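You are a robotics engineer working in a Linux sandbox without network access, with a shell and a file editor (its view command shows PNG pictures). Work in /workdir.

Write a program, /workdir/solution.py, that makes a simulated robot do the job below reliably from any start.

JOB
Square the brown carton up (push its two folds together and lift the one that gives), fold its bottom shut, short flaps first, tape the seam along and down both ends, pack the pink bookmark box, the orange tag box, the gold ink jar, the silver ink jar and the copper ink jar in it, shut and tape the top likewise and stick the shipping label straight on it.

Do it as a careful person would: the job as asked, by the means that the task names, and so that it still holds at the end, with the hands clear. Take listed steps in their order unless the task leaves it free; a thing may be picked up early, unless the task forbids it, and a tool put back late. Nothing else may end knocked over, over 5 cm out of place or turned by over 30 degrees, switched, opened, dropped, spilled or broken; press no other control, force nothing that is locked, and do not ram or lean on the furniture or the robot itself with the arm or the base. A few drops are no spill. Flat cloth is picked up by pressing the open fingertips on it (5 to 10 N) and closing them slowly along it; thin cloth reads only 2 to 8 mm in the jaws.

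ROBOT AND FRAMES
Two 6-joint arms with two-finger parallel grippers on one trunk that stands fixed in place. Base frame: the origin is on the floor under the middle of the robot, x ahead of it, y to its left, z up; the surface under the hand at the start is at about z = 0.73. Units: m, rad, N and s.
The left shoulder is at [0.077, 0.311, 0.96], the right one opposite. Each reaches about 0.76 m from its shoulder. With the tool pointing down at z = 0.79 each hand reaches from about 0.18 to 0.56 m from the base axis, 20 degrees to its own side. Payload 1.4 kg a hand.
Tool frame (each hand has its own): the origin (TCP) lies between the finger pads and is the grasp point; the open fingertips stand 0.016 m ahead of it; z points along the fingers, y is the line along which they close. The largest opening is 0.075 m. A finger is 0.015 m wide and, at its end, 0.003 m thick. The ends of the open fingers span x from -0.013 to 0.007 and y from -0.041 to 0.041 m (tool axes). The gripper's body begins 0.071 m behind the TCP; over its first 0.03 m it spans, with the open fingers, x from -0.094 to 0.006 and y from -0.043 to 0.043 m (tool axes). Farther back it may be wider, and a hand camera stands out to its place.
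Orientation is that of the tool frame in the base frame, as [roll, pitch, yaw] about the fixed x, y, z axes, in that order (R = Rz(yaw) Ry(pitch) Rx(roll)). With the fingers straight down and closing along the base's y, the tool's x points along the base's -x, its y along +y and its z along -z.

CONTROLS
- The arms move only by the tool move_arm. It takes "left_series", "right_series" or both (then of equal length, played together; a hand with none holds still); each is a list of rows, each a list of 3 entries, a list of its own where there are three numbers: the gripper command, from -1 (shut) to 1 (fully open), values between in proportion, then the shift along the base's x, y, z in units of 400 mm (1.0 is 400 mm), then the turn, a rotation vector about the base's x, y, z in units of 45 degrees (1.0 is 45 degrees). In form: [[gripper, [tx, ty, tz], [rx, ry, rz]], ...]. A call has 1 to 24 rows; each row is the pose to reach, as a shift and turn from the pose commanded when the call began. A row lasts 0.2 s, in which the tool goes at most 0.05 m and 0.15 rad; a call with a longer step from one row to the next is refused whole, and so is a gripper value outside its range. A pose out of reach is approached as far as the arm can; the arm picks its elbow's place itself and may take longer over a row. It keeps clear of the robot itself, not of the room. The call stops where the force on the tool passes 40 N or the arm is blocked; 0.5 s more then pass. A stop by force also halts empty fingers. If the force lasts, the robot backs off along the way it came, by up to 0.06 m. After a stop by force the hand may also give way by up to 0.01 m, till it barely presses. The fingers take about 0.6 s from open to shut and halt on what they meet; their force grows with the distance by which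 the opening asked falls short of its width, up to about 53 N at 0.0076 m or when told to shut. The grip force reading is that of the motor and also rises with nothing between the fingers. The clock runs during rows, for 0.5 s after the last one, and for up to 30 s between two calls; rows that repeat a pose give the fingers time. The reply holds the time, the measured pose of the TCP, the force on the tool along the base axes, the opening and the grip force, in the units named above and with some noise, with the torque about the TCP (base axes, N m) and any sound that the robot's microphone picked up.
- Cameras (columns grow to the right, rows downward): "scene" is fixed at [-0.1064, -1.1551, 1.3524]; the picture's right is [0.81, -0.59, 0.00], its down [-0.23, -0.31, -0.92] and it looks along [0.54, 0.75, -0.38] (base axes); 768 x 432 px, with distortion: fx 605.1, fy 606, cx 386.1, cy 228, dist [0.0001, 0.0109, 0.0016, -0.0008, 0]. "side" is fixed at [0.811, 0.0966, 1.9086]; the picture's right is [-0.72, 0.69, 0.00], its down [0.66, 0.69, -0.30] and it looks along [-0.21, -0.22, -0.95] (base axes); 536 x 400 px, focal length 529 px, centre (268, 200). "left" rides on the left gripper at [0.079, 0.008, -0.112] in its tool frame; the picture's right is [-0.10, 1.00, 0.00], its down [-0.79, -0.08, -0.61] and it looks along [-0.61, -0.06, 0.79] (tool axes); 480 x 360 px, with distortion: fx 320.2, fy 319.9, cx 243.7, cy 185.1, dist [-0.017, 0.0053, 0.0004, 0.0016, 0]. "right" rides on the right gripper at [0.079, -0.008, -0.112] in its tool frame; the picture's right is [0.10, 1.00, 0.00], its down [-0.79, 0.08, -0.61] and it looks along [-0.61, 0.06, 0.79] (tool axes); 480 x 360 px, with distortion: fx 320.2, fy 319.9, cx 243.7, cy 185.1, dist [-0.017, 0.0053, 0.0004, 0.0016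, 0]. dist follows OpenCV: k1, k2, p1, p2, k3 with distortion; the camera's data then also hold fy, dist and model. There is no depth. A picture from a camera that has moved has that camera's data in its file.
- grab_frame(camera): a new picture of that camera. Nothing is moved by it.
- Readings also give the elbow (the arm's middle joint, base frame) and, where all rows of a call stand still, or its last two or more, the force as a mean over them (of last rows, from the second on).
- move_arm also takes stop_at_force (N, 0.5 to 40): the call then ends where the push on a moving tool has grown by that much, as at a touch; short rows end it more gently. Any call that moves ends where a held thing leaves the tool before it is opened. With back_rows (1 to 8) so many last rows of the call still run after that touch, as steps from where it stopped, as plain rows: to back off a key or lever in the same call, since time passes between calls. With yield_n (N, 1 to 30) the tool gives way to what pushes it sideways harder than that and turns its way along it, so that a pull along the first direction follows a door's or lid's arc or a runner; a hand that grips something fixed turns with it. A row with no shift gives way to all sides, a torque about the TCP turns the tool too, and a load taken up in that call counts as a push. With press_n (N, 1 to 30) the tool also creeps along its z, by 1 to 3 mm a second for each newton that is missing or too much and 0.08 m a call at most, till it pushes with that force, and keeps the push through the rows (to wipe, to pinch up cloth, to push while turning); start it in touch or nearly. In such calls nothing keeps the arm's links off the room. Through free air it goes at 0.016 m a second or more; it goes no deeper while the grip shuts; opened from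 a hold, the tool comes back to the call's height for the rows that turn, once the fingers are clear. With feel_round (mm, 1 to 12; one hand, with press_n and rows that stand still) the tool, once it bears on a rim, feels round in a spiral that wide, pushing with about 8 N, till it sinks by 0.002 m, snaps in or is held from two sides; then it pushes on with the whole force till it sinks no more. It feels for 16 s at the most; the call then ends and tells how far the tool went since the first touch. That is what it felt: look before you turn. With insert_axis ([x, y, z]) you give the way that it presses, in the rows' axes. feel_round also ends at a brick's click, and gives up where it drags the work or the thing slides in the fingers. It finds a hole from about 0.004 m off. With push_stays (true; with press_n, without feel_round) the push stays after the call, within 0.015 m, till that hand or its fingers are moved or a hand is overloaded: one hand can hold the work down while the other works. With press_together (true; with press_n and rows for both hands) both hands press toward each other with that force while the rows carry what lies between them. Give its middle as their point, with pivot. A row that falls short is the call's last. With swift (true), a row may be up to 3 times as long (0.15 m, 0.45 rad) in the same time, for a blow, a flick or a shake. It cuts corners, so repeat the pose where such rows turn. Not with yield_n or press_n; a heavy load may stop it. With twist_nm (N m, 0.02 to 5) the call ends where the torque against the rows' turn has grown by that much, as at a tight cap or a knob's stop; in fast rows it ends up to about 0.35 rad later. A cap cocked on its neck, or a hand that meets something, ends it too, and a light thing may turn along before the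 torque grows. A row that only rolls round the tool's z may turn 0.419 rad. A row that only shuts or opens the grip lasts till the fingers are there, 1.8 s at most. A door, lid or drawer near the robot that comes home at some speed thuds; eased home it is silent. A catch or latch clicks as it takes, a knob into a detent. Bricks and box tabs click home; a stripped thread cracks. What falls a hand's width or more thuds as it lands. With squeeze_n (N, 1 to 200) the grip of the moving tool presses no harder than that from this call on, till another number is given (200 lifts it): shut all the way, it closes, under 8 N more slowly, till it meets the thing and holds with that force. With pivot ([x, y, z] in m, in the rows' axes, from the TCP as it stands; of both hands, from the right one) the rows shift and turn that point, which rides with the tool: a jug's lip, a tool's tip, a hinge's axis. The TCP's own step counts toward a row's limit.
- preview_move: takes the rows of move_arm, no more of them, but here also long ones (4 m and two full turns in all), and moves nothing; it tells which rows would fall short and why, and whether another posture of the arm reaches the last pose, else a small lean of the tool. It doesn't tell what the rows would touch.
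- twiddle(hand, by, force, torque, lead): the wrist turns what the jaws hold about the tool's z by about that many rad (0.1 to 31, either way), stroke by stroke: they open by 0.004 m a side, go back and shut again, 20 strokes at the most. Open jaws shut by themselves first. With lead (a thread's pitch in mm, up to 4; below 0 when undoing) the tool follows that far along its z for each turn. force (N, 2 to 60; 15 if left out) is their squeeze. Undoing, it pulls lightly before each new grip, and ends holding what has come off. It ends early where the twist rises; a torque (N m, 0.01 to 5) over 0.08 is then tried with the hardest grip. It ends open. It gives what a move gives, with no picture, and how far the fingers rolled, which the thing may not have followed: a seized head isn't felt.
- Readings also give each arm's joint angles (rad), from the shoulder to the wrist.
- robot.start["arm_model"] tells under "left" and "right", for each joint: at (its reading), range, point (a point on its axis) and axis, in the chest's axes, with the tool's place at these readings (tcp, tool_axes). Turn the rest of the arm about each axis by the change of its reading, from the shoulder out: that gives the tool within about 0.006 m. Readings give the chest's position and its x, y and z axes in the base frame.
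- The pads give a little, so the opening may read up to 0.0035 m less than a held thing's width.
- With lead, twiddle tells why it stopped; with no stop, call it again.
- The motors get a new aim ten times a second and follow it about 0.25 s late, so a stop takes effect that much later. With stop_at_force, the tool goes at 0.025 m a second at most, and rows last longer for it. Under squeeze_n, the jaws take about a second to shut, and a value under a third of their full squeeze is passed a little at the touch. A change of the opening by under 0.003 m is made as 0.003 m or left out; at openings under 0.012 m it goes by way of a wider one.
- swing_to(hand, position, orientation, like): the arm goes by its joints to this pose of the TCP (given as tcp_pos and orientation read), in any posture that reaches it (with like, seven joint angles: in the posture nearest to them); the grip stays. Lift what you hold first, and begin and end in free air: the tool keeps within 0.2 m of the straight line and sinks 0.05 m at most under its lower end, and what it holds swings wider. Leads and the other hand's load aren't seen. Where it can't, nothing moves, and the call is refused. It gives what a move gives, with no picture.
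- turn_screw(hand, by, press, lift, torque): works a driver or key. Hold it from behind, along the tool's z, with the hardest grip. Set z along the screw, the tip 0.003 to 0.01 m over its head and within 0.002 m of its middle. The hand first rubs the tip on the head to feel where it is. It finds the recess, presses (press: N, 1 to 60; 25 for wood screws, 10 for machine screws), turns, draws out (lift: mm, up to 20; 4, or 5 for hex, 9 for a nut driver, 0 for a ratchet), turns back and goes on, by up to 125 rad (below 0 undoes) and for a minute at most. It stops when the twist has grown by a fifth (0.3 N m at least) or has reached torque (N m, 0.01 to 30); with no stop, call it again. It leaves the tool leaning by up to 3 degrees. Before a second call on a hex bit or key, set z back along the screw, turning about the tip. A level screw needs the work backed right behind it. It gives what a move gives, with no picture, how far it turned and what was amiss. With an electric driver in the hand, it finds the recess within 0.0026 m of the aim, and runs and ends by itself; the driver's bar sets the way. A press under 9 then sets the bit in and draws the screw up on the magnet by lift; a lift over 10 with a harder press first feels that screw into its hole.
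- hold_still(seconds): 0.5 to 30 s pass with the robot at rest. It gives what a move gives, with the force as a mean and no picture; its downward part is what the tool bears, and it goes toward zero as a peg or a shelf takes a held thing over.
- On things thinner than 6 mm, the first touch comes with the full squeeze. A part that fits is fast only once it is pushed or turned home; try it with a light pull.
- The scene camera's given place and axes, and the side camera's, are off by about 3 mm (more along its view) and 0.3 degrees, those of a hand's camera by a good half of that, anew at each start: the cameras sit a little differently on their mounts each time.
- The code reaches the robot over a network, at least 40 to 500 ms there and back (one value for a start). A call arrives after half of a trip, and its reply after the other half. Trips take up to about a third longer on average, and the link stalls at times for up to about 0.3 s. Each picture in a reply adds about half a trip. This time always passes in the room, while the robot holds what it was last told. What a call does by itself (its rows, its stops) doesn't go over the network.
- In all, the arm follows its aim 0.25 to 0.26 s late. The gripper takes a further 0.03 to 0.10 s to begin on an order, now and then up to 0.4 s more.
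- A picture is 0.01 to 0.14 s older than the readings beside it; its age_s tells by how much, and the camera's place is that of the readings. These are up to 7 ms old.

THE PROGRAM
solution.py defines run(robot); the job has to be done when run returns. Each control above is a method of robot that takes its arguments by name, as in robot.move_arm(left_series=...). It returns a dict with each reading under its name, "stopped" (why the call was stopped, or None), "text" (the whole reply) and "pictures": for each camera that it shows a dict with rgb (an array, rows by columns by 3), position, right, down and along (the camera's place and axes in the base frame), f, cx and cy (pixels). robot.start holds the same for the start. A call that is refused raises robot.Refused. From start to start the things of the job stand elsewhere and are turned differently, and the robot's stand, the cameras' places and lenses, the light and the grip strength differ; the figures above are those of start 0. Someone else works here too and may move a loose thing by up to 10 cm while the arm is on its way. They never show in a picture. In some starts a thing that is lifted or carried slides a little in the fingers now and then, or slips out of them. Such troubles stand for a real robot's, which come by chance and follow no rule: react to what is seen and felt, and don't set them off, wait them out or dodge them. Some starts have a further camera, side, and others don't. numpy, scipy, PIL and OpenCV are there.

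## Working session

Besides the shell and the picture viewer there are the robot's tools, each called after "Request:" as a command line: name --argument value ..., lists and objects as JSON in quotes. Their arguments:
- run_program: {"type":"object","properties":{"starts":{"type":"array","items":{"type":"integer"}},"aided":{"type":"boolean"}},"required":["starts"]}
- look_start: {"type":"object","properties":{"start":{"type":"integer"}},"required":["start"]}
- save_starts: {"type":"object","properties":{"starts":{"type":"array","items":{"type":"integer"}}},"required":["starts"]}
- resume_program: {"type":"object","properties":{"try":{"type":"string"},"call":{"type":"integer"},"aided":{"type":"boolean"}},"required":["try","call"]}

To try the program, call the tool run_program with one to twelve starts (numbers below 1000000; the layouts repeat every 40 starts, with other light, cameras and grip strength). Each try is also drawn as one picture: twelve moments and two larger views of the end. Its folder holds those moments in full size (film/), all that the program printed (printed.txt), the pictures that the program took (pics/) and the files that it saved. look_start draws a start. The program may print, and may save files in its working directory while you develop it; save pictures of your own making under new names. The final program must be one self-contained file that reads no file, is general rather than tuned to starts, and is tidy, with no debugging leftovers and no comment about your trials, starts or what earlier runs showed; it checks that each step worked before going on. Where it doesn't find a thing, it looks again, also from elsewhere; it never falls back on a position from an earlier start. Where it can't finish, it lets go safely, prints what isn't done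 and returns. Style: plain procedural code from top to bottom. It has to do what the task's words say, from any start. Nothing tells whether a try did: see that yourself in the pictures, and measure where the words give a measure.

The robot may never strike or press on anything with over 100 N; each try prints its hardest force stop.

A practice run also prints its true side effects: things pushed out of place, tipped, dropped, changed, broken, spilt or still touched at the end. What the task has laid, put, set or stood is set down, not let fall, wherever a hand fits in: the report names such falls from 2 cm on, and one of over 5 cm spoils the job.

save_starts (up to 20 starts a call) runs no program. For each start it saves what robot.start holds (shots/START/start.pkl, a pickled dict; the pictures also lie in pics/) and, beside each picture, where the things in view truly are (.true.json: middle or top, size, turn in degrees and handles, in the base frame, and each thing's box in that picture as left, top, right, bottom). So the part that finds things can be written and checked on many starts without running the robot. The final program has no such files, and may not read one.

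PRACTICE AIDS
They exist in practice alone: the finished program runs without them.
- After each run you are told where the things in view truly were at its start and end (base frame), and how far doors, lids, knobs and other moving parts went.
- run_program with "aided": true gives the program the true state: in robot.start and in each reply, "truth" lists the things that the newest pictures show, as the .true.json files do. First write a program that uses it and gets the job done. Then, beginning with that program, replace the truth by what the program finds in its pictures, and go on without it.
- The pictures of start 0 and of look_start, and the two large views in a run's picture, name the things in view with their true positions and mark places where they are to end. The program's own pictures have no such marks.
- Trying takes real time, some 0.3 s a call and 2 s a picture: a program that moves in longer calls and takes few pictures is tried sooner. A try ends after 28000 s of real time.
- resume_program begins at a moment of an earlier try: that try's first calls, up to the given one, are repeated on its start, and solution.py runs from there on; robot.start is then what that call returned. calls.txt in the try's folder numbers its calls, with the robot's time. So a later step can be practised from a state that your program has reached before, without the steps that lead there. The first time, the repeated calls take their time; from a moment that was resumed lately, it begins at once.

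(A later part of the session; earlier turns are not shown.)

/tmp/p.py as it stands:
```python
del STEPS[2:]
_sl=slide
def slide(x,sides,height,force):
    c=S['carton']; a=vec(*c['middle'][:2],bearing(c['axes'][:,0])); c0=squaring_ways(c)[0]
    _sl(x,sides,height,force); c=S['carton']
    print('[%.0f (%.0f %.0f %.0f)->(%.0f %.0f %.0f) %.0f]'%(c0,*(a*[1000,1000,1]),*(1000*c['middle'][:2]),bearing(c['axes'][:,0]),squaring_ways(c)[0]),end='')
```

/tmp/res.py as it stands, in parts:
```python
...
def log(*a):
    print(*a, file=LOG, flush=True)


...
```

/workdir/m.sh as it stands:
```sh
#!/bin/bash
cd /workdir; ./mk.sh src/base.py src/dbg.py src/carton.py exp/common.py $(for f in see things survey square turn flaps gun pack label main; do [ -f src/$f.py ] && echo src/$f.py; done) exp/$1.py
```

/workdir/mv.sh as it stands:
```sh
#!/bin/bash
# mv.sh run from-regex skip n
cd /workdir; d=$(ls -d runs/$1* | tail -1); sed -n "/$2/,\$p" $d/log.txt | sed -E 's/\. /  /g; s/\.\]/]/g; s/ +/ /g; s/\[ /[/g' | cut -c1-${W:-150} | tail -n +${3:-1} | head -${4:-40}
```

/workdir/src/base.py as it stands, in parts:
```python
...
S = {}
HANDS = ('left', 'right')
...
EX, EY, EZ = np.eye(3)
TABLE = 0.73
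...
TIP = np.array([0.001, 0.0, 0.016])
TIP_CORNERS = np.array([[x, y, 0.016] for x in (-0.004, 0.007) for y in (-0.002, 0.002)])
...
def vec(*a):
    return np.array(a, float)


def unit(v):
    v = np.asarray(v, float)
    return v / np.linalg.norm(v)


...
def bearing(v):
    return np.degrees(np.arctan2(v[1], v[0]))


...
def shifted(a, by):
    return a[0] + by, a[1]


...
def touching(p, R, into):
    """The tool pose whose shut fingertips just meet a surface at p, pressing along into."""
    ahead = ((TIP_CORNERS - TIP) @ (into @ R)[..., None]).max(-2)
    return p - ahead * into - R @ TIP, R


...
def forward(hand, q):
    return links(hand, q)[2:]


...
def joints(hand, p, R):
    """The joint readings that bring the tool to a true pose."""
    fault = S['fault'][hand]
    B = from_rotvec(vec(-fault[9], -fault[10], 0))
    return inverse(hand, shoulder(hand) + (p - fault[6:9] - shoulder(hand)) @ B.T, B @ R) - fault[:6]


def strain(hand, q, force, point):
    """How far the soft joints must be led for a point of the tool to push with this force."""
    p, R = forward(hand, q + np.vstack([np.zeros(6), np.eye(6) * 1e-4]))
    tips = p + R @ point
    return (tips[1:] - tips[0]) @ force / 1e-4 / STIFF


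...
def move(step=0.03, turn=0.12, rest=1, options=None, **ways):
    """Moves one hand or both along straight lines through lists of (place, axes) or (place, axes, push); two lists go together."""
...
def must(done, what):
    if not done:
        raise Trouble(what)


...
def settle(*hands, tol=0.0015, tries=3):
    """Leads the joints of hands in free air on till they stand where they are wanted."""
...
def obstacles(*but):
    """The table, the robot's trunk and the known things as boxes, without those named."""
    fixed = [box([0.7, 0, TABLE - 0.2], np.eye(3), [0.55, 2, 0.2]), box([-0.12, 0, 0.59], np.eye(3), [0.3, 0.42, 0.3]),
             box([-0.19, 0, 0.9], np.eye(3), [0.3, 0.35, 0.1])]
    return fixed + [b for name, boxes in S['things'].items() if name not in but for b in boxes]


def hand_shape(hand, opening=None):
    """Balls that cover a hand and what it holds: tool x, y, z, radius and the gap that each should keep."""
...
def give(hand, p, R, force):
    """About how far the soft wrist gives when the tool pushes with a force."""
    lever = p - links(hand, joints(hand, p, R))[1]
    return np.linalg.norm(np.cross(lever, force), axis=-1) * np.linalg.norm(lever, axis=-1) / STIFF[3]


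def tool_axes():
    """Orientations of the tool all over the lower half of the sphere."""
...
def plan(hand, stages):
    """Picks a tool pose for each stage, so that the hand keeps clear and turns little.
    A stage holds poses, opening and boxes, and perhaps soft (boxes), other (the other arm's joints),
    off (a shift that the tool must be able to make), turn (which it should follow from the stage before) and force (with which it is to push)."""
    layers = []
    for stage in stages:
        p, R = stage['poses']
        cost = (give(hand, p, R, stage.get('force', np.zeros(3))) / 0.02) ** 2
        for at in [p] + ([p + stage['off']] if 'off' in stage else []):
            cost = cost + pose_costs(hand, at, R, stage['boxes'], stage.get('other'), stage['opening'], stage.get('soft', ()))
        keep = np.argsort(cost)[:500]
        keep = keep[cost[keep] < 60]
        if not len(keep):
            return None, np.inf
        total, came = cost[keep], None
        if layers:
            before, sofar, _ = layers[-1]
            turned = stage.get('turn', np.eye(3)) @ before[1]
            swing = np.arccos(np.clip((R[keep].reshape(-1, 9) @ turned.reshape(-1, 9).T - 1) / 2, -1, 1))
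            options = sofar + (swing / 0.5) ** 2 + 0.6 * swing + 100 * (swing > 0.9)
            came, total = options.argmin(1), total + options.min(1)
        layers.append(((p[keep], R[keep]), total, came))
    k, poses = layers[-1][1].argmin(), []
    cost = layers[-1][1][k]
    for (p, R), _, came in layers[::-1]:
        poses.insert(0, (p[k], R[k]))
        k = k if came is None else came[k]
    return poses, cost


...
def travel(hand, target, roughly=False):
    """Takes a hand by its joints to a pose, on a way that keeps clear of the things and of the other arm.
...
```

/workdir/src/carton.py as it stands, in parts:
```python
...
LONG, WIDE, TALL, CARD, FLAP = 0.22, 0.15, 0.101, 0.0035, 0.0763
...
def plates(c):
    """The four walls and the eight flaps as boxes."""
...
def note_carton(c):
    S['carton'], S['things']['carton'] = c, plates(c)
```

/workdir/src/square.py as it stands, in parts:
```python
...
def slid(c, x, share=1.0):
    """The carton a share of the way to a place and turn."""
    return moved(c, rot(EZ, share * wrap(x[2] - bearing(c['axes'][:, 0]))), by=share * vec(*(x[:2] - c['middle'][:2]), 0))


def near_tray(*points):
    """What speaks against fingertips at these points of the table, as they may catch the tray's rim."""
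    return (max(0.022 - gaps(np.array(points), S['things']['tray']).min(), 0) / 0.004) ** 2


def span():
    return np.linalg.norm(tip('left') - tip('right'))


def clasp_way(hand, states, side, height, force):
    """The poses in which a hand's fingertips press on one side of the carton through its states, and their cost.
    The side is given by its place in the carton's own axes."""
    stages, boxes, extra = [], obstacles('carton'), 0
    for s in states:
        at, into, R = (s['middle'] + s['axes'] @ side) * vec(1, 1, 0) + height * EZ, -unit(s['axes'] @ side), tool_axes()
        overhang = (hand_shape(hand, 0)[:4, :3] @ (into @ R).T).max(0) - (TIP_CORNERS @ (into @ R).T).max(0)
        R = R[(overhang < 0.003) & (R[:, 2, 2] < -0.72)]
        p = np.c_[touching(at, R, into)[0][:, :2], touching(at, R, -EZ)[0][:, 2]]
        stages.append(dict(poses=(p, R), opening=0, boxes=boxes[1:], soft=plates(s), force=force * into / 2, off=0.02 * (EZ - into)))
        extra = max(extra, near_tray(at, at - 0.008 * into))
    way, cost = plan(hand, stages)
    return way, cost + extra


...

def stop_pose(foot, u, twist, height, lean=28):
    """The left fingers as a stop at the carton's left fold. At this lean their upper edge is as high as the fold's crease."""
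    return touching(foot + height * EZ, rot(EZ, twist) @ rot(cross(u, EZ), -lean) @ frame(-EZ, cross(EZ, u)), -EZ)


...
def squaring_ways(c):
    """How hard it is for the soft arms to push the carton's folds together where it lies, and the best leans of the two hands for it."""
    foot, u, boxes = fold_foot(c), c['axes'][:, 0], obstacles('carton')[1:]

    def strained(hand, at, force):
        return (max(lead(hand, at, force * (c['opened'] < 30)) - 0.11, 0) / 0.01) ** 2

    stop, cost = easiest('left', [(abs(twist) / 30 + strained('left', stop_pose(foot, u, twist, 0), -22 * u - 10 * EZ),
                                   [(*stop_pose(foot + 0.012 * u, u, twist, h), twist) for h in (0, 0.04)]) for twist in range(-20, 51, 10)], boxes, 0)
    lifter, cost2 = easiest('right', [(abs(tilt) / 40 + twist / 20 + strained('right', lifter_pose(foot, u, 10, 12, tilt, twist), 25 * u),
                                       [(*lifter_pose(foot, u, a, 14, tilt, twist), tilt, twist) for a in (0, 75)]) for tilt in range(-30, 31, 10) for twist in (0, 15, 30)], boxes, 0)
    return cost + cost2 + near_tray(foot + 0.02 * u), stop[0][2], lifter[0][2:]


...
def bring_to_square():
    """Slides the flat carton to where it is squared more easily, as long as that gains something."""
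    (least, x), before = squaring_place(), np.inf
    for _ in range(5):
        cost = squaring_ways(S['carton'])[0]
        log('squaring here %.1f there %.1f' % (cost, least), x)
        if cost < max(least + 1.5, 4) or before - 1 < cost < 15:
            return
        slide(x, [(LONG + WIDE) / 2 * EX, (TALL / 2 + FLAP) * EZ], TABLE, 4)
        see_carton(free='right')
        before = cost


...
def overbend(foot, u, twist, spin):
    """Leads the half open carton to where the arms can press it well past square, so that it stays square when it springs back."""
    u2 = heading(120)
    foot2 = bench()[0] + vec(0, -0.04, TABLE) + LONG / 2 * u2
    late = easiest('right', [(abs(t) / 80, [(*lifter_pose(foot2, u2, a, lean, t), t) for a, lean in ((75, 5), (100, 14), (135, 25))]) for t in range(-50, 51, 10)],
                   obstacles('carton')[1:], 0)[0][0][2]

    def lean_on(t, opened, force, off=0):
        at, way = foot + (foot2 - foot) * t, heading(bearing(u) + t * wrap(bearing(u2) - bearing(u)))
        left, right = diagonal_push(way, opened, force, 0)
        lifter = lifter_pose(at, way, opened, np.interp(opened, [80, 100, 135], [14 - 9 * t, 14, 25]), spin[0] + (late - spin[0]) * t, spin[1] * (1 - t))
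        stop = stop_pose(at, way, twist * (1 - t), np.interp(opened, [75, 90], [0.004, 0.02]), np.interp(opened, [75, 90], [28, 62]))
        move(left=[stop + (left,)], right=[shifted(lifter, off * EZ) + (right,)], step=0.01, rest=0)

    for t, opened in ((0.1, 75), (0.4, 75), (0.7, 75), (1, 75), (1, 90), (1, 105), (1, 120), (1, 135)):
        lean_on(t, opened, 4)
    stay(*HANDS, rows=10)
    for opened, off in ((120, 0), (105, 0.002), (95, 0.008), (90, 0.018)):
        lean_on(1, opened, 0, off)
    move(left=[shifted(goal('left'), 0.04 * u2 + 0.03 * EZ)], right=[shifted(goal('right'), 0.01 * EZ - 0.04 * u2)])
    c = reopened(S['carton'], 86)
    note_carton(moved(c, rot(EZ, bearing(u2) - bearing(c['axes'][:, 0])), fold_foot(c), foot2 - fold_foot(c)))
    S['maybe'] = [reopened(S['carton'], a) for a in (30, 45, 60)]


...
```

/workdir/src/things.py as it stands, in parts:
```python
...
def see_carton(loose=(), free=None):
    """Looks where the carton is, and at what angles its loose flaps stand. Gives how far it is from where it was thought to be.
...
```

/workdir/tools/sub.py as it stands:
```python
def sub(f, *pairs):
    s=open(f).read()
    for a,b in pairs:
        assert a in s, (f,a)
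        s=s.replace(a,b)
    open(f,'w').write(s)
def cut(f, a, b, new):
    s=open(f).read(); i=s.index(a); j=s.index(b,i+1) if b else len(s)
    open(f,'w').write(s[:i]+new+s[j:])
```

```bash
cd /workdir && cat src/turn.py src/flaps.py src/label.py
```

```text
# ---------------------------------------------------------------- turning the carton over

def lay_down():
    """Clasps the standing carton between the two hands' fingertips and lifts it, so that it swings onto its far wall."""
    c, (place, yaw) = S['carton'], bench()
    place, yaw, along = place - 0.03 * EY, yaw - 9, seam(c, 0)[1]
    spot = c['axes'].T @ (0.042 * cross(along, EZ) - 0.022 * EZ)
    turn = wrap(yaw - bearing(along), 180)
    start, end = c['middle'] + c['axes'] @ spot, place + rot(EZ, turn) @ rot(along, -90) @ c['axes'] @ spot
    states = []
    for tipped, share, lift in ((0, 0, 0), (25, 0, 0), (50, 0, 0.006), (105, 0.5, 0.03), (105, 1, 0.03), (90, 1, 0)):
        s = on_table(moved(c, rot(EZ, turn * share) @ rot(along, -tipped)))
        states.append((moved(s, by=(start + (end - start) * share - s['middle'] - s['axes'] @ spot) * vec(1, 1, 0) + lift * EZ), rot(EZ, turn * share) @ along))
    ways, sides = {}, {'left': 1, 'right': -1}
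    for hand, side in sides.items():
        S['grip'][hand] = -1
        stages = [touches(s['middle'] + s['axes'] @ spot - side * (LONG / 2 + CARD) * line, side * line, boxes=obstacles('carton'), soft=plates(s), force=6 * line)
                  for s, line in states]
        for i in (0, -1):
            stages[i]['off'] = -0.03 * side * states[i][1]
        ways[hand], cost = plan(hand, stages)
        log('clasp', hand, 'cost %.1f' % cost)
        must(ways[hand], 'the %s hand cannot clasp the carton' % hand)

    def at(i, gap=0.0, force=0):
        return {h: [shifted(ways[h][i], -gap * side * states[i][1]) + (force * side * states[i][1],)] for h, side in sides.items()}

    for hand, way in at(0, 0.025).items():
        travel(hand, way[0][:2])
    settle(*HANDS, tries=1)
    must(see_carton() < 0.012, 'the carton was moved')
    S['maybe'] = [states[i][0] for i in (0, 3, 5)]
    move(**at(0, 0.002), step=0.01, rest=0)
    for i in range(len(states)):
        move(**at(i, 0, 9), step=0.01, turn=0.08, rest=8 if i == 2 else 1)
    move(**at(-1))
    move(**at(-1, 0.03), step=0.015)
    note_carton(states[-1][0])


def swinging(c, axis, angle, place, yaw):
    """States of a carton that is lifted, tipped about a level axis, turned by yaw and set down at a place."""
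    def state(share, lift):
        s = on_table(moved(c, rot(EZ, yaw * share ** 1.5) @ rot(axis, angle * min(1, 1.15 * share))))
        return moved(s, by=(place - c['middle']) * vec(1, 1, 0) * share + lift * EZ)

    count = int(max(abs(angle), abs(yaw)) / 20) + 2
    return [c] + [state(i / count, 0.018) for i in range(count + 1)] + [state(1, 0)]


def flap_holds(hand, states, flaps):
    """The easiest way to take the carton through its states by one of these flaps: cost and tool poses, the first and last off the flap."""
    best, c, boxes = (np.inf, None), states[0], obstacles('carton')
    for k in flaps:
        at, reach, normal = flap_frame(c, k)
        spots = [at + reach * (FLAP - 0.018) + hinge(c, k)[1] * side for side in (-0.025, 0, 0.025)]
        p, R = [np.concatenate(part) for part in zip(*[pinches(spot, normal, 0)['poses'] for spot in spots])]
        off = p + 0.05 * reach - 0.02 * R[..., 2]
        cost = sum(pose_costs(hand, at, R, boxes + plates(c), None, 0.035) for at in (p, off)) + 100 * (R[..., 2] @ reach > -0.3)
        p, off, R, cost = p[cost < 20], off[cost < 20], R[cost < 20], cost[cost < 20]
        way = [(s['middle'] + (at - c['middle']) @ c['axes'] @ s['axes'].T, s['axes'] @ c['axes'].T @ R)
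               for s, at in [(c, off)] + [(s, p) for s in states] + [(states[-1], off)]]
        if len(cost):
            cost = cost + np.max([pose_costs(hand, p, R, boxes) for p, R in way], 0)
            i = cost.argmin()
            best = min(best, (cost[i], [(p[i], R[i]) for p, R in way]), key=lambda b: b[0])
    return best


def take_round(choices, flaps):
    """Takes the carton by a flap through the easiest of several (extra cost, list of states)."""
    (cost, way), extra, states = min(((flap_holds('right', states, flaps), extra, states) for extra, states in choices), key=lambda b: b[0][0] + b[1])
    log('round', 'cost %.1f' % cost, [i for i, s in enumerate(choices) if s[1] is states])
    must(cost < 60, 'no flap of the carton is within reach')
    open_to('right', 0.035)
    travel('right', way[0])
    settle('right', tries=1)
    go('right', way[1], step=0.008)
    must(grip('right', 0, rows=4, squeeze_n=15) > 0.001, 'the fingers missed the flap')
    S['maybe'] = states[::3]
    must(go('right', *way[2:-2], step=0.02, turn=0.1) and width('right') > 0.001, 'the carton slipped from the fingers')
    go('right', shifted(way[-2], -0.003 * EZ), step=0.006)
    grip('right', 0.035, squeeze_n=200)
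    go('right', way[-1], step=0.02)
    note_carton(states[-1])


def stand(end, leeway=1.0):
    """Brings the carton to stand at its working place with this end up."""
    (place, yaw), flaps = bench(), range(4 * end, 4 * end + 4)
    for k in range(7):
        view_carton()
        c = S['carton']
        out, turn = hinge(c, 4 * end)[3], wrap(yaw - bearing(c['axes'][:, 0]), 180)
        if out[2] < -0.5:
            lay_down()
        elif out[2] < 0.5 and c['opened'] < 76:
            square_up()
        elif out[2] < 0.5:
            choices = [(0, swinging(c, cross(out, EZ), 90, place, spin)) for spin in range(-150, -80, 10)]
            take_round(choices + [(12 + 8 * k, swinging(c, EX, 0, place - 0.03 * EY, wrap(yaw - 100 - bearing(out))))], flaps)
        elif max(abs(turn) / 5, np.linalg.norm((c['middle'] - place)[:2]) / 0.015) < leeway + 0.15 * max(k - 2, 0):
            return
        elif S['packed'] or c['flaps'][flaps].max() > 25:
            slide(vec(*place[:2], bearing(c['axes'][:, 0]) + turn), [(LONG / 2 + CARD) * EX, (WIDE / 2 + CARD) * EY], c['middle'][2] + 0.015, 6.5)
        else:
            take_round([(0, swinging(c, EX, 0, place, turn))], flaps)
    raise Trouble('the carton does not come to stand where it should')


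# ---------------------------------------------------------------- folding the flaps

def bent(c, flaps, angle):
    angles = c['flaps'].copy()
    angles[list(flaps)] = angle
    return dict(c, flaps=angles)


def squared(c, k):
    """The carton once it is square, the wall of flap k having kept its middle."""
    s = dict(c, opened=90.0)
    return moved(s, by=hinge(c, k)[0] - hinge(s, k)[0])


def tuck_way(hand, c, k, steps, sweep):
    """The easiest way to take flap k between the fingers and fold it through steps of flap angle, hand angle and opening.
    Gives the poses, the first two of which lead to the flap, and the point of the outer finger that bears on it."""
    s, other = squared(c, k), S['want'][OTHER[hand]]
    at, reach, normal = flap_frame(s, k, 0)
    axis, along = cross(normal, reach), hinge(s, k)[1]
    spots = [0.054 * reach + along * side for side in np.linspace(-1, 1, 9) * (0.052 if k % 2 else 0.08)]
    p0, R0 = [np.concatenate(part) for part in zip(*[pinches(spot, normal, 0)['poses'] for spot in spots])]
    keep = R0[..., 2] @ reach < -0.3
    p0, R0 = p0[keep], R0[keep]
    corner = np.where(R0[..., 0] @ reach < 0, 0.007, -0.004)[:, None] * EX + 0.016 * EZ
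    ahead = (R0 @ corner[..., None])[..., 0]
    now = rot(EZ, bearing(hinge(c, k)[1]) - bearing(along)) @ rot(axis, c['flaps'][k])
    way = [(at + (p0 - ahead + back * (0.04 * reach - 0.015 * R0[..., 2])) @ now.T, now @ R0) for back in (1, 0)]
    costs = [pose_costs(hand, p, R, obstacles('carton') + plates(c), other, 0.04) for p, R in way]
    for flap, angle, opening in steps:
        p = at + (p0 + CARD / 2 * normal) @ rot(axis, flap).T - (ahead + opening / 2 * normal) @ rot(axis, angle).T
        way.append((p, rot(axis, angle) @ R0))
        rest = [b for i, b in enumerate(plates(s)) if i != 4 + k]
        costs.append(pose_costs(hand, *way[-1], obstacles('carton'), other, opening, soft=rest))
    costs.append(pose_costs(hand, *way[-1], obstacles('carton') + sweep, None, opening))
    i = (np.max(costs, 0) + 0.1 * np.sum(costs, 0)).argmin()
    log('tuck', k, 'cost %.1f' % np.array(costs)[:, i].max(), np.array(costs)[:, i].round(0))
    return [(p[i], R[i]) for p, R in way], corner[i], np.sign(R0[i][:, 1] @ normal) * EY


def tuck(hand, k, last, sweep=()):
    """Bends a flap in between the fingers, then opens them and pushes it on to its last angle with the outer one."""
    c, most = S['carton'], 68 if k in (0, 2) else 57
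    held = [(a, a, CARD) for a in np.linspace(c['flaps'][k], most, 5)]
    pushed = [(a, a - back, opening) for a, back, opening in zip(np.linspace(most, 84 if k % 2 else 77, 5)[1:], (8, 22, 38, 55), (0.012, 0.019, 0.027, 0.035))]
    pushed += [((85 + last) / 2, 20, 0.035), (last, 15, 0.035)] if k % 2 else [(last, 12, 0.035)]
    (near, start, *way), corner, outer = tuck_way(hand, c, k, held + pushed, list(sweep))
    open_to(hand, 0.04)
    travel(hand, near)
    settle(hand, tries=1)
    go(hand, start, step=0.01)
    must(grip(hand, 0, rows=4, squeeze_n=40) > 0.001, 'the fingers missed the flap')
    must(go(hand, way[0] + (-(3 if k % 2 else 5.5) * EZ,), *way[1:5], turn=0.08), 'the flap does not fold')
    note_carton(bent(c, [k], max(c['flaps'][k], 30)))
    for (angle, _, opening), pose in zip(pushed, way[5:]):
        open_to(hand, opening)
        S['point'][hand] = corner + opening / 2 * outer
        # A short flap that is still steep is only pressed down, as the empty carton would slide away from a push.
        steep = k % 2 and angle < 85
        go(hand, shifted(pose, -0.004 * steep * EZ) + (-(4 if k % 2 else 6) / np.sin(np.radians(angle)) * EZ,), step=0.01, turn=0.08, rest=0)
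        settle(hand, tol=0.004, tries=0 if steep else 2)
    must(lag(hand) < 0.018, 'the flap does not fold')
    note_carton(bent(squared(c, k), [k], last))
    return way[-2]


def leave_flap(hand, k, above):
    S['trim'][hand] *= 0
    out = hinge(S['carton'], k)[2]
    go(hand, shifted(above, 0.004 * EZ) + (0 * EZ,), shifted(above, 0.03 * EZ + 0.005 * out), step=0.008)
    S['point'][hand] = TIP
    withdraw(hand, (hinge(S['carton'], k)[0][2] + 0.1 - tip(hand)[2]) * EZ + 0.01 * out)
    note_carton(bent(S['carton'], [k], 0.55 * S['carton']['flaps'][k] - 5))


def crease(k):
    """Pushes a short flap into the carton and pinches it against its wall, so that it stays down."""
    c = S['carton']
    at, along, out, end = hinge(c, k)
    p, R = [np.concatenate(part) for part in zip(*[pinches(at + along * side, out, 0)['poses'] for side in np.arange(-0.045, 0.046, 0.015)])]
    p, R = p[R[..., 2] @ end < -0.7] - 0.016 * R[R[..., 2] @ end < -0.7][..., 2], R[R[..., 2] @ end < -0.7]
    steps = [(0.07, 0.008, 0.075), (0.025, 0.008, 0.075), (0, 0.016, 0.075), (-0.032, 0.02, 0.075), (-0.032, 0.012, 0.045), (-0.032, 0.004, 0.02), (-0.032, 0.003, 0.006)]
    boxes = obstacles('carton') + [b for i, b in enumerate(plates(c)) if i not in (4 + k, k % 4)]
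    costs = [pose_costs('right', p + height * end - inward * out, R, boxes, None, opening) for height, inward, opening in steps]
    i = (np.max(costs, 0) + 0.1 * np.sum(costs, 0)).argmin()
    log('crease', k, 'cost %.1f' % np.array(costs)[:, i].max(), np.array(costs)[:, i].round(0))
    way = [(p[i] + height * end - inward * out, R[i]) for height, inward, _ in steps]
    open_to('right', 0.075)
    travel('right', way[0])
    settle('right', tries=1)
    S['point']['right'] = vec(0.001, -0.038 * np.sign(R[i][:, 1] @ out), 0.016)
    go('right', way[1], way[2] + (-3 * EZ,), way[3] + (-4 * EZ,), step=0.01)
    for j in (4, 5, 6):
        open_to('right', steps[j][2])
        go('right', way[j] + (-2 * EZ,), step=0.005, rest=2)
    for j in (5, 4, 3):
        open_to('right', steps[j][2])
        go('right', way[j], step=0.005)
    go('right', way[2] + (0 * EZ,), way[1], step=0.006)
    go('right', way[0])
    S['point']['right'] = TIP
    note_carton(bent(c, [k], 88))


def seam(c, end):
    """The middle of the shut end's outer face and the direction along it, away from the left arm."""
    u = c['axes'][:, 0]
    return (hinge(c, 4 * end)[0] + hinge(c, 4 * end + 2)[0]) / 2 + CARD / 2 * EZ, u * np.sign(u @ (c['middle'] - shoulder('left')))


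def press_pose(end, height, back=0.075):
    """The left hand over the near end of the seam, a finger on either side of it."""
    middle, along = seam(S['carton'], end)
    return tip_at(middle - back * along + height * EZ, frame(along - EZ, -EZ), FACE)


def press_flaps(end):
    """The left hand's open fingers, one on each long flap, press both shut and stay there."""
    across, bias = cross(EZ, seam(S['carton'], end)[1]), np.zeros(3)
    open_to('left', 0.075)
    travel('left', shifted(press_pose(end, 0.075), -0.006 * across))
    settle('left', tries=2)
    S['point']['left'] = FACE
    for height, aside, opening, force in ((0.048, -0.006, 0.075, 0), (0.03, 0.005, 0.075, 1.5), (0.018, 0.01, 0.068, 3.5), (0.008, 0.008, 0.058, 5.5),
                                          (0, 0.004, 0.05, 8), (0, 0.004, 0.05, 13)):
        open_to('left', opening)
        p, R = shifted(press_pose(end, height), aside * across)
        press('left', (p + bias, R), force)
        miss = p + R @ FACE - tip('left')
        bias = np.clip(bias + 0.6 * miss, -0.015, 0.015) * vec(1, 1, 0)
        log('   press', height, (-1000 * miss @ shaft(S['carton'])[0]).round(0))
    must(np.linalg.norm(miss) < 0.028 and miss[2] > -0.008, 'the long flaps do not go down')
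    note_carton(bent(S['carton'], range(4 * end, 4 * end + 4), 90))


def bear(hand, spots, force, others, sweep=()):
    """Presses down on the easiest of some spots of the carton, clear of the other arm at these joint angles."""
    p, R = [np.concatenate(part) for part in zip(*[touching(spot, tool_axes(), -EZ) for spot in spots])]
    boxes = obstacles('carton') + list(sweep)
    cost = np.max([pose_costs(hand, p, R, boxes, q, 0, plates(S['carton'])) for q in others], 0) + 3 * (1 + R[:, 2, 2]) ** 2
    cost += pose_costs(hand, p + 0.04 * EZ, R, boxes) + (give(hand, p, R, force * EZ) / 0.05) ** 2
    hold = p[cost.argmin()], R[cost.argmin()]
    log('bear', hand, 'cost %.1f' % cost.min())
    S['point'][hand], S['grip'][hand] = TIP, -1
    travel(hand, shifted(hold, 0.035 * EZ))
    settle(hand, tries=1)
    go(hand, shifted(hold, 0.004 * EZ), step=0.01, rest=0)
    press(hand, hold, force)


def lift_off(hand, by=0.03 * EZ):
    go(hand, shifted(goal(hand), by) + (0 * EZ,), step=0.01)
    S['point'][hand] = TIP


def sweep_of(k):
    return [plates(bent(S['carton'], [k], a))[4 + k] for a in (0, 20, 35, 50, 65, 80)]


def fold_flaps(end):
    """The near short flap is creased so that it stays down; the right hand holds the far one, then the first long one, while the left folds on."""
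    c = S['carton']
    along = seam(c, end)[1]
    across = cross(EZ, along)
    near, far = sorted((4 * end + 1, 4 * end + 3), key=lambda k: hinge(c, k)[0] @ along)
    second, first = sorted((4 * end, 4 * end + 2), key=lambda k: hinge(c, k)[0] @ across)
    if c['flaps'][[first, second]].max() < 25:
        if c['flaps'][near] < 45:
            leave_flap('right', near, tuck('right', near, 120))
            see_carton()
        crease(near)
        stand(end, 1.4)
        mark('creased')
        above = tuck('right', far, 98, sweep_of(first))
        see_carton()
    if c['flaps'][[first, second]].min() < 38:
        above_first = tuck('left', first, 86)
        if S['push']['right'].any():
            leave_flap('right', far, above)
        note_carton(bent(S['carton'], [near, far], 90))
        see_carton()
        middle = seam(S['carton'], end)[0]
        bear('right', [middle + s * along + 0.028 * across for s in (0.03, 0.055, 0.08)], 9, [S['want']['left'], joints('left', *press_pose(end, 0.075))], sweep_of(second))
        leave_flap('left', first, above_first)
        note_carton(bent(S['carton'], [first], 90))
        see_carton()
        mark('first')
        leave_flap('left', second, tuck('left', second, 86))
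        see_carton()
    press_flaps(end)
    if S['push']['right'].any():
        lift_off('right')
    see_carton()


# ---------------------------------------------------------------- the label

LABEL, BITE = vec(0.1, 0.076, 0), 0.015


def label_hold(place, axes, hold, tilt, by=(0, 0, 0)):
    """The tool's pose on the near end of a label that lies at a place."""
    return tip_at(place + axes @ (vec(BITE - LABEL[0] / 2, 0, 0) + by), axes @ rot(EY, tilt) @ hold)


def label_berth():
    middle, along = seam(S['carton'], 1)
    across = cross(EZ, along)
    return middle + 0.028 * across, np.stack([along, across, EZ], 1)


def take_label():
    """The left hand draws the label off its feeder, with a hold in which it can also lay it on the carton."""
    park('right')
    view_carton()
    seek('label', [look_down(S['at']['label'], hand='left')])
    fed, berth = placed(S['at']['label'], TABLE + 0.075), label_berth()
    holds = [rot(EZ, yaw) @ frame(EX, side * EY) for yaw in range(-40, 41, 10) for side in (-1, 1)]
    ways = [(abs(hold[1, 2]), [label_hold(*fed, hold, 12, (back, 0, 0)) + (hold,) for back in (-0.05, -0.004)]
             + [label_hold(*berth, hold, tilt, (0, 0, up)) + (hold,) for tilt, up in ((12, 0.06), (25, 0.008))]) for hold in holds]
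    way, cost = easiest('left', ways, obstacles('label') + S['things']['label'][:1], 0.01)
    hold = S['bite'] = way[0][2]
    log('label', 'cost %.1f' % cost, hold[:, 2], hold[:, 0])
    open_to('left', 0.03)
    travel('left', way[0][:2])
    settle('left')
    go('left', label_hold(*fed, hold, 12), step=0.01)
    settle('left', tries=2)
    grip('left', 0, rows=4, squeeze_n=200)
    go('left', *[label_hold(*fed, hold, 12, by) for by in ((-0.02, 0, 0.004), (-0.06, 0, 0.015))], step=0.006)
    go('left', label_hold(*fed, hold, 12, (-0.11, 0, 0.05)), step=0.012)
    must(width('left') > 0.00005, 'the fingers missed the label')


def lay_label():
    """The left hand lays the label on the carton, and lets go of it once the right one holds it down."""
    berth, hold = label_berth(), S['bite']
    must(width('left') > 0.00005, 'the label is not in the fingers')
    S['held']['left'] = np.array([[x, 0, z, 0.02] for x in (-0.02, 0.02) for z in (0.04, 0.085)])
    travel('left', label_hold(*berth, hold, 12, (0, 0, 0.08)))
    settle('left')
    mark('over')
    for tilt, by in ((12, (0.004, 0, 0.045)), (12, (0.003, 0, 0.025)), (18, (0.001, 0, 0.012)), (25, (0, 0, 0.004))):
        go('left', label_hold(*berth, hold, tilt, by), step=0.006)
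    let_off('left')
    settle('left', tries=1)
    bear('right', [berth[0] + 0.02 * berth[1][:, 0]], 6, [S['want']['left']])
    open_to('left', 0.012)
    go('left', label_hold(*berth, hold, 25, (0, 0, 0.009)), rest=3)
    go('left', label_hold(*berth, hold, 25, (-0.05, 0, 0.01)), step=0.005)
    go('left', label_hold(*berth, hold, 25, (-0.07, 0, 0.04)))
    park('left')
    lift_off('right')


def find_label():
    """The place and axes of the label on the carton."""
    place, axes = label_berth()
    aim_camera('right', place - 0.02 * axes[:, 1], -EZ, 0.3)
    views = [picture('right')]

    def make(x):
        return [part(placed(x, place[2]), np.zeros(3), LABEL / 2 + 0.0002, 'white')]

    guesses = search(make, views, [], place, (0.06, 0.06), 0.008, bearing(axes[:, 0]) + np.arange(-40, 41, 8), 2) + [vec(*place[:2], bearing(axes[:, 0]))]
    x, found = max([refine(make, x, vec(0.02, 0.02, 10), views, [], slops(views), (0.01, 0.006, 0.004, 0.003))[:2] for x in guesses], key=lambda fit: fit[1])
    log('  label', x, place, bearing(axes[:, 0]), 'found %.2f' % found, error('label', x))
    must(found > 0.35, 'the label is not on the carton')
    return placed(x, place[2])


def rub_label():
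    """Strokes the label from its middle outward with the right fingertips."""
    place, axes = find_label()
    ends = [place + axes @ (LABEL * vec(a, b, 0) / 2 * 0.8) for a, b in ((-1, 0), (-1, 1), (1, 1), (1, 0), (1, -1), (-1, -1))]
    cost = np.max([pose_costs('right', *touching(at + rise * EZ, tool_axes(), -EZ), obstacles('carton'), None, 0, plates(S['carton']))
                   for at in ends for rise in (0, 0.02)], 0) + 3 * (1 + tool_axes()[:, 2, 2]) ** 2
    R = tool_axes()[cost.argmin()]
    log('rub', 'cost %.1f' % cost.min())
    travel('right', touching(place + 0.03 * EZ, R, -EZ))
    for at in ends:
        start = (2 * place + at) / 3 - 0.3 * (at - place) @ axes[:, 0] * axes[:, 0]
        go('right', touching(start + 0.015 * EZ, R, -EZ), touching(start + 0.003 * EZ, R, -EZ), touching(start, R, -EZ) + (-5 * EZ,),
           touching(at, R, -EZ), touching(at + 0.015 * EZ, R, -EZ) + (0 * EZ,), step=0.01, rest=0)
    lift_off('right')
    see_carton(free='right')
    askew = wrap(bearing(find_label()[1][:, 0]) - bearing(S['carton']['axes'][:, 0]), 180)
    if abs(askew) > 10:
        print('Not done: the label is stuck on %.0f degrees askew.' % abs(askew))
```

```bash
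cd /workdir && python3 - <<'E'
exec(open('tools/sub.py').read())
sub('src/base.py',("""off (a shift that the tool must be able to make), turn (which it should follow from the stage before) and force (with which it is to push).""",
"""off (a shift that the tool must be able to make), force (with which it is to push) and extra (a cost for each pose)."""),
("cost = (give(hand, p, R, stage.get('force', np.zeros(3))) / 0.02) ** 2","cost = (give(hand, p, R, stage.get('force', np.zeros(3))) / 0.02) ** 2 + stage.get('extra', 0)"),
("""            turned = stage.get('turn', np.eye(3)) @ before[1]
""",""),("@ turned.reshape(-1, 9).T","@ before[1].reshape(-1, 9).T"))
cut('src/square.py','def clasp_way(','def stop_pose(','''def clasp_way(hand, states, side, offset, height, force):
    """The poses in which a hand's fingertips press on one side of the carton through its states, and their cost.
    The side, and the offset along it, are given in the carton's own axes. On the table, a sloping fingertip would ride up on the card."""
    stages, boxes, extra = [], obstacles('carton'), 0
    for s in states:
        at, into, R = (s['middle'] + s['axes'] @ (side + offset)) * vec(1, 1, 0) + height * EZ, -unit(s['axes'] @ side), tool_axes()
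        overhang = (hand_shape(hand, 0)[:4, :3] @ (into @ R).T).max(0) - (TIP_CORNERS @ (into @ R).T).max(0)
        R = R[(overhang < 0.003) & (R[:, 2, 2] < -0.72)]
        p = np.c_[touching(at, R, into)[0][:, :2], touching(at, R, -EZ)[0][:, 2]]
        ahead, up = TIP_CORNERS @ (into @ R).T, TIP_CORNERS @ R[:, 2].T
        slope = np.where(ahead > ahead.max(0) - 0.001, up, np.inf).min(0) - up.min(0)
        stages.append(dict(poses=(p, R), opening=0, boxes=boxes[1:], soft=plates(s), force=force * into / 2, off=0.02 * (EZ - into),
                           extra=(height == TABLE) * ((slope / 0.003) ** 2 + (np.maximum(R[..., 2] @ into - 0.35, 0) / 0.3) ** 2)))
        extra = max(extra, 3 * near_tray(at, at - 0.008 * into))
    way, cost = plan(hand, stages)
    return way, cost + extra


def level_push(hand, at, force):
    """A level force with so much of a downward one that a fingertip that meets nothing swings no higher."""
    q = joints(hand, *at)
    rest, pushed, raised = [p + R @ TIP for p, R in (forward(hand, q + strain(hand, q, f, TIP)) for f in (0 * EZ, force, EZ))]
    return force - (0.5 + max((pushed - rest)[2] / (raised - rest)[2], 0)) * EZ


def slide(x, clasps, height, force):
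    """Clasps the carton between the two hands' fingertips and slides it toward a place and turn as far as the arms allow.
    The clasps to choose from are (extra cost, side, offset along it)."""
    c, best = S['carton'], (60, None)
    for share, extra in ((1, 0), (0.65, 6), (0.35, 14)):
        states = [slid(c, x, t) for t in np.linspace(0, share, 4)]
        for more, side, offset in clasps:
            side = side * np.sign((c['axes'] @ side)[1])
            (left, cost), (right, cost2) = [clasp_way(hand, states, way, offset, height, force) for hand, way in zip(HANDS, (side, -side))]
            best = min(best, (cost + cost2 + extra + more, dict(left=left, right=right), states, side, offset), key=lambda b: b[0])
        if best[0] < extra + 7:
            break
    must(best[1], 'the hands cannot clasp the carton')
    _, ways, states, side, offset = best
    log('slide', 'cost %.1f' % best[0], c['middle'], round(bearing(c['axes'][:, 0])), '->', states[-1]['middle'], round(bearing(states[-1]['axes'][:, 0])), x, side, offset)

    def at(i, gap, rise, inward=0):
        outs = {hand: states[i]['axes'] @ unit(way) for hand, way in zip(HANDS, (side, -side))}
        return {h: [shifted(ways[h][i], gap * out + rise * EZ) + (level_push(h, ways[h][i], -inward * out) if inward and height == TABLE else -inward * out,)]
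                for h, out in outs.items()}

    for hand, way in at(0, 0.02, 0.03).items():
        S['grip'][hand] = -1
        travel(hand, way[0][:2])
    must(see_carton() < 0.015, 'the carton was moved')
    S['maybe'] = states[1:]
    move(**at(0, 0.014, 0.008), step=0.015)
    settle(*HANDS, tries=1)
    move(**at(0, 0.013, 0), step=0.003)
    settle(*HANDS, tries=1)
    move(**at(0, -0.008, -0.001), step=0.004, rest=0)
    for i in range(len(states)):
        move(**at(i, -0.008, -0.001, force), step=0.012, turn=0.08, rest=3 if i == 3 else 0)
        log('   span %.0f' % (1000 * (span() - 2 * np.linalg.norm(side))))
        if span() < 2 * np.linalg.norm(side) - 0.022:
            break
    move(**at(i, 0.006, 0.003), rest=0)
    move(**at(i, 0.02, 0.03), step=0.012)
    note_carton(states[i])


''')
sub('src/square.py',("slide(x, [(LONG + WIDE) / 2 * EX, (TALL / 2 + FLAP) * EZ], TABLE, 4)",
"slide(x, [(abs(offset) * 15, (LONG + WIDE) / 2 * EX, offset * EZ) for offset in (0, -0.03, 0.03)] + [(3, (TALL / 2 + FLAP) * EZ, 0)], TABLE, 3.5)"))
sub('src/turn.py',("[(LONG / 2 + CARD) * EX, (WIDE / 2 + CARD) * EY]","[(0, (LONG / 2 + CARD) * EX, 0), (3, (WIDE / 2 + CARD) * EY, 0)]"))
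E
grep -n "turn=" src/*.py | grep -v "turn=0\." ; ./m.sh full > /dev/null;  (PATCH="$(cat /tmp/p.py)" OMP_NUM_THREADS=1 LIM=0 python3 tools/dry.py $(seq 0 19) > /tmp/a.txt 2>&1 & PATCH="$(cat /tmp/p.py)" OMP_NUM_THREADS=1 LIM=0 python3 tools/dry.py $(seq 20 39) > /tmp/b.txt 2>&1; wait); cat /tmp/a.txt /tmp/b.txt
```

```text
src/carton.py:48:def moved(c, turn=np.eye(3), about=None, by=0):
 0 49c 92s 2s sl:2 sq0:0 [15 (502 -227 89)->(380 -246 75) 0] 
 1 49c 96s 2s sl:3 sq0:0 [47 (517 -264 118)->(381 -242 75) 0] 
 2 49c 94s 2s sl:2 sq0:0 [24 (502 -169 106)->(361 -219 80) 0] 
 3 50c 88s 2s sl:2 sq10:1 [4 (400 -250 85)->(360 -228 80) 1] 
 4 50c 88s 2s sl:2 sq0:0 [5 (410 -230 90)->(380 -235 75) 1] 
 5 49c 93s 2s sl:2 sq0:0 [10 (434 -223 99)->(360 -233 80) 1] 
 6 50c 90s 2s sl:3 sq10:2 [19 (428 -256 121)->(380 -277 75) 2] 
 7 50c 91s 2s sl:2 sq0:0 [5 (449 -224 78)->(380 -235 75) 1] 
 8 49c 94s 2s sl:2 sq0:0 [25 (466 -164 116)->(360 -215 80) 0] 
 9 49c 92s 2s sl:2 sq0:0 [14 (494 -220 92)->(380 -238 75) 0] 
10 50c 88s 2s sl:2 sq0:0 [8 (417 -244 96)->(360 -228 80) 0] 
11 50c 89s 2s sl:5 sq10:4 [6 (340 -318 102)->(360 -302 80) 4] 
12 49c 97s 2s sl:2 sq0:1 [28 (515 -135 103)->(407 -167 80) 1] 
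13 39c 71s 1s sq0:3  
14 49c 92s 2s sl:2 sq0:1 [5 (470 -149 90)->(360 -177 85) 1] 
15 50c 87s 2s sl:2 sq20:1 [6 (324 -224 76)->(380 -255 75) 1] 
16 49c 90s 2s sl:2 sq0:1 [21 (496 -183 103)->(409 -224 80) 1] 
17 39c 71s 1s sq0:4  
18 39c 71s 1s sq40:3  
19 49c 93s 2s sl:2 sq0:0 [5 (460 -180 90)->(360 -215 80) 0] 
20 39c 75s 1s sq0:2  
21 49c 93s 2s sl:3 sq0:1 [13 (478 -263 89)->(380 -260 75) 1] 
22 50c 96s 2s sl:2 sq0:0 [13 (454 -208 101)->(360 -191 85) 0] 
23 50c 87s 4s sl:20 sq10:4 [81 (371 -258 89)->(360 -295 80) 4] 
24 49c 92s 2s sl:2 sq10:1 [22 (510 -231 97)->(413 -235 75) 1] 
25 38c 76s 1s sq0:2  
26 61c 115s 3s sl:12 sl:2 sq0:1 [inf (492 -86 -175)->(419 -142 120) 19][19 (419 -142 120)->(380 -172 85) 1] 
27 49c 92s 2s sl:2 sq0:0 [15 (407 -209 90)->(380 -235 75) 1] 
28 50c 88s 2s sl:5 sq10:5 [9 (386 -323 94)->(360 -333 80) 5] 
29 39c 72s 1s sq0:7  
30 49c 94s 2s sl:2 sq0:0 [36 (534 -165 108)->(360 -191 85) 0] 
31 49c 92s 2s sl:2 sq30:3 [28 (528 -249 97)->(455 -235 75) 3] 
32 39c 72s 1s sq20:2  
33 50c 90s 2s sl:2 sq0:1 [12 (364 -118 80)->(380 -176 85) 1] 
34 50c 92s 3s sl:9 sq20:5 [42 (446 -326 129)->(360 -335 75) 5] 
35 49c 93s 2s sl:4 sq10:1 [29 (426 -229 98)->(380 -264 75) 1] 
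36 49c 90s 2s sl:2 sq10:1 [16 (510 -230 90)->(405 -235 75) 1] 
37 49c 93s 2s sl:2 sq0:0 [9 (460 -230 90)->(380 -235 75) 1] 
38 49c 91s 2s sl:2 sq10:1 [16 (510 -230 90)->(405 -235 75) 1] 
39 49c 93s 2s sl:2 sq0:0 [9 (460 -230 90)->(380 -235 75) 1] 
```

```bash
cd /workdir && python3 - <<'E'
exec(open('tools/sub.py').read())
sub('src/square.py',("np.interp(opened, [75, 90], [0.004, 0.02])","np.interp(opened, [75, 90], [0.012, 0.02])"),
("((0.1, 75), (0.4, 75),","((0, 75), (0.1, 75), (0.4, 75),"),
("for a in (0, 75)])","for a in (c['opened'], 75)])"))
E
grep -n "square\|TROUBLE\|squaring" runs/098_start202/log.txt | head -30; W=170 ./mv.sh 098_start202 '^square ' 0 34
```

```text
99:STEP squaring the carton up 51 149.7
106:squaring here 24.1 there 0.8 [ 0.38   -0.2159 75.    ]
131:squaring here 38.4 there 0.8 [ 0.38   -0.2159 75.    ]
159:squaring here 84.3 there 0.8 [ 0.38   -0.2159 75.    ]
193:squaring here 0.8 there 0.8 [ 0.38   -0.2159 75.    ]
194:square 0 (0, 15) cost 0.8
229:TROUBLE 120 the fold does not give
238:STEP squaring the carton up 126 294.2
245:squaring here 0.8 there 0.8 [ 0.38   -0.2159 75.    ]
246:square 0 (0, 15) cost 0.8
281:TROUBLE 151 the fold does not give
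290:STEP squaring the carton up 157 364.3
297:squaring here 0.8 there 0.8 [ 0.38   -0.2159 75.    ]
298:square 0 (0, 15) cost 0.8
333:TROUBLE 182 the fold does not give
square 0 (0, 15) cost 0.8
travel left 0.003 [0.025 0.031]
 #100 l [437 -13 772] e [0 4 1] F [-5 2 -0] w0.0/45 
travel right 0.003 [0.025 0.031]
 #101 r [327 -411 771] e [-0 -1 0] F [-2 0 1] w0.0/44 
 flat [0.3825 -0.2119 74.5421] 0.94 ERR -23 -10 -2
 #104 l [437 -19 742] e [2 2 3] F [-0 0 1] w0.0/44 
 #104 r [326 -404 740] e [-3 1 -0] F [-1 -1 1] w0.0/45 
 #105 l [437 -22 741] e [2 -1 2] F [-6 3 1] w0.0/44 
 #105 r [330 -403 741] e [1 1 1] F [-2 0 2] w0.0/45 
 #106 l [437 -22 740] e [2 -1 1] F [-0 1 1] w0.0/44 
 #106 r [330 -406 740] e [1 -1 0] F [-2 1 2] w0.0/44 
 #107 l [435 -19 729] e [-0 4 1] F [-1 4 6] w0.0/45 
 #107 r [331 -407 732] e [3 -2 0] F [0 0 2] w0.0/44 
 #108 l [435 -19 728] e [0 4 -1] F [1 1 11] w0.0/44 
 #109 r [331 -391 730] e [-5 -12 -2] F [0 -3 -1] w0.0/45 
 #110 l [434 -20 729] e [-1 3 -0] F [0 7 13] w0.0/45 
 #110 r [331 -389 730] e [-4 -10 -2] F [0 -10 1] w0.0/45 
 #111 r [333 -389 749] e [1 0 -2] F [-0 -4 -2] w0.0/44 
 #112 l [429 -33 730] e [-6 -10 1] F [7 18 13] w0.0/44 
 #112 r [333 -379 751] e [1 10 -0] F [-5 -18 -1] w0.0/44 
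 #113 r [334 -377 751] e [1 12 -0] F [-5 -25 0] w0.0/45 
 #114 l [429 -33 731] e [-5 -10 2] F [5 19 11] w0.0/44 
 #114 r [335 -376 768] e [2 11 0] F [-7 -22 0] w0.0/44 
 #115 l [430 -32 731] e [-5 -9 2] F [1 18 10] w0.0/44 
 #115 r [336 -375 781] e [2 8 1] F [-7 -19 1] w0.0/44 
 #116 l [431 -32 731] e [-4 -9 2] F [0 15 9] w0.0/44 
 #116 r [337 -374 792] e [1 4 -0] F [-5 -17 1] w0.0/45 
 #117 l [431 -31 730] e [-4 -8 1] F [4 12 10] w0.0/44 
 #117 r [337 -373 803] e [0 -0 -1] F [-5 -16 0] w0.0/45 
 #118 l [432 -29 730] e [-3 -6 1] F [-0 11 8] w0.0/44 
 #118 r [340 -369 826] e [-1 -10 0] F [-3 -13 2] w0.0/44 
 #119 r [333 -384 734] e [1 6 -1] F [-0 -6 1] w0.0/45 
 #120 l [434 -26 729] e [-1 -3 -0] F [-0 2 8] w0.0/44 
```

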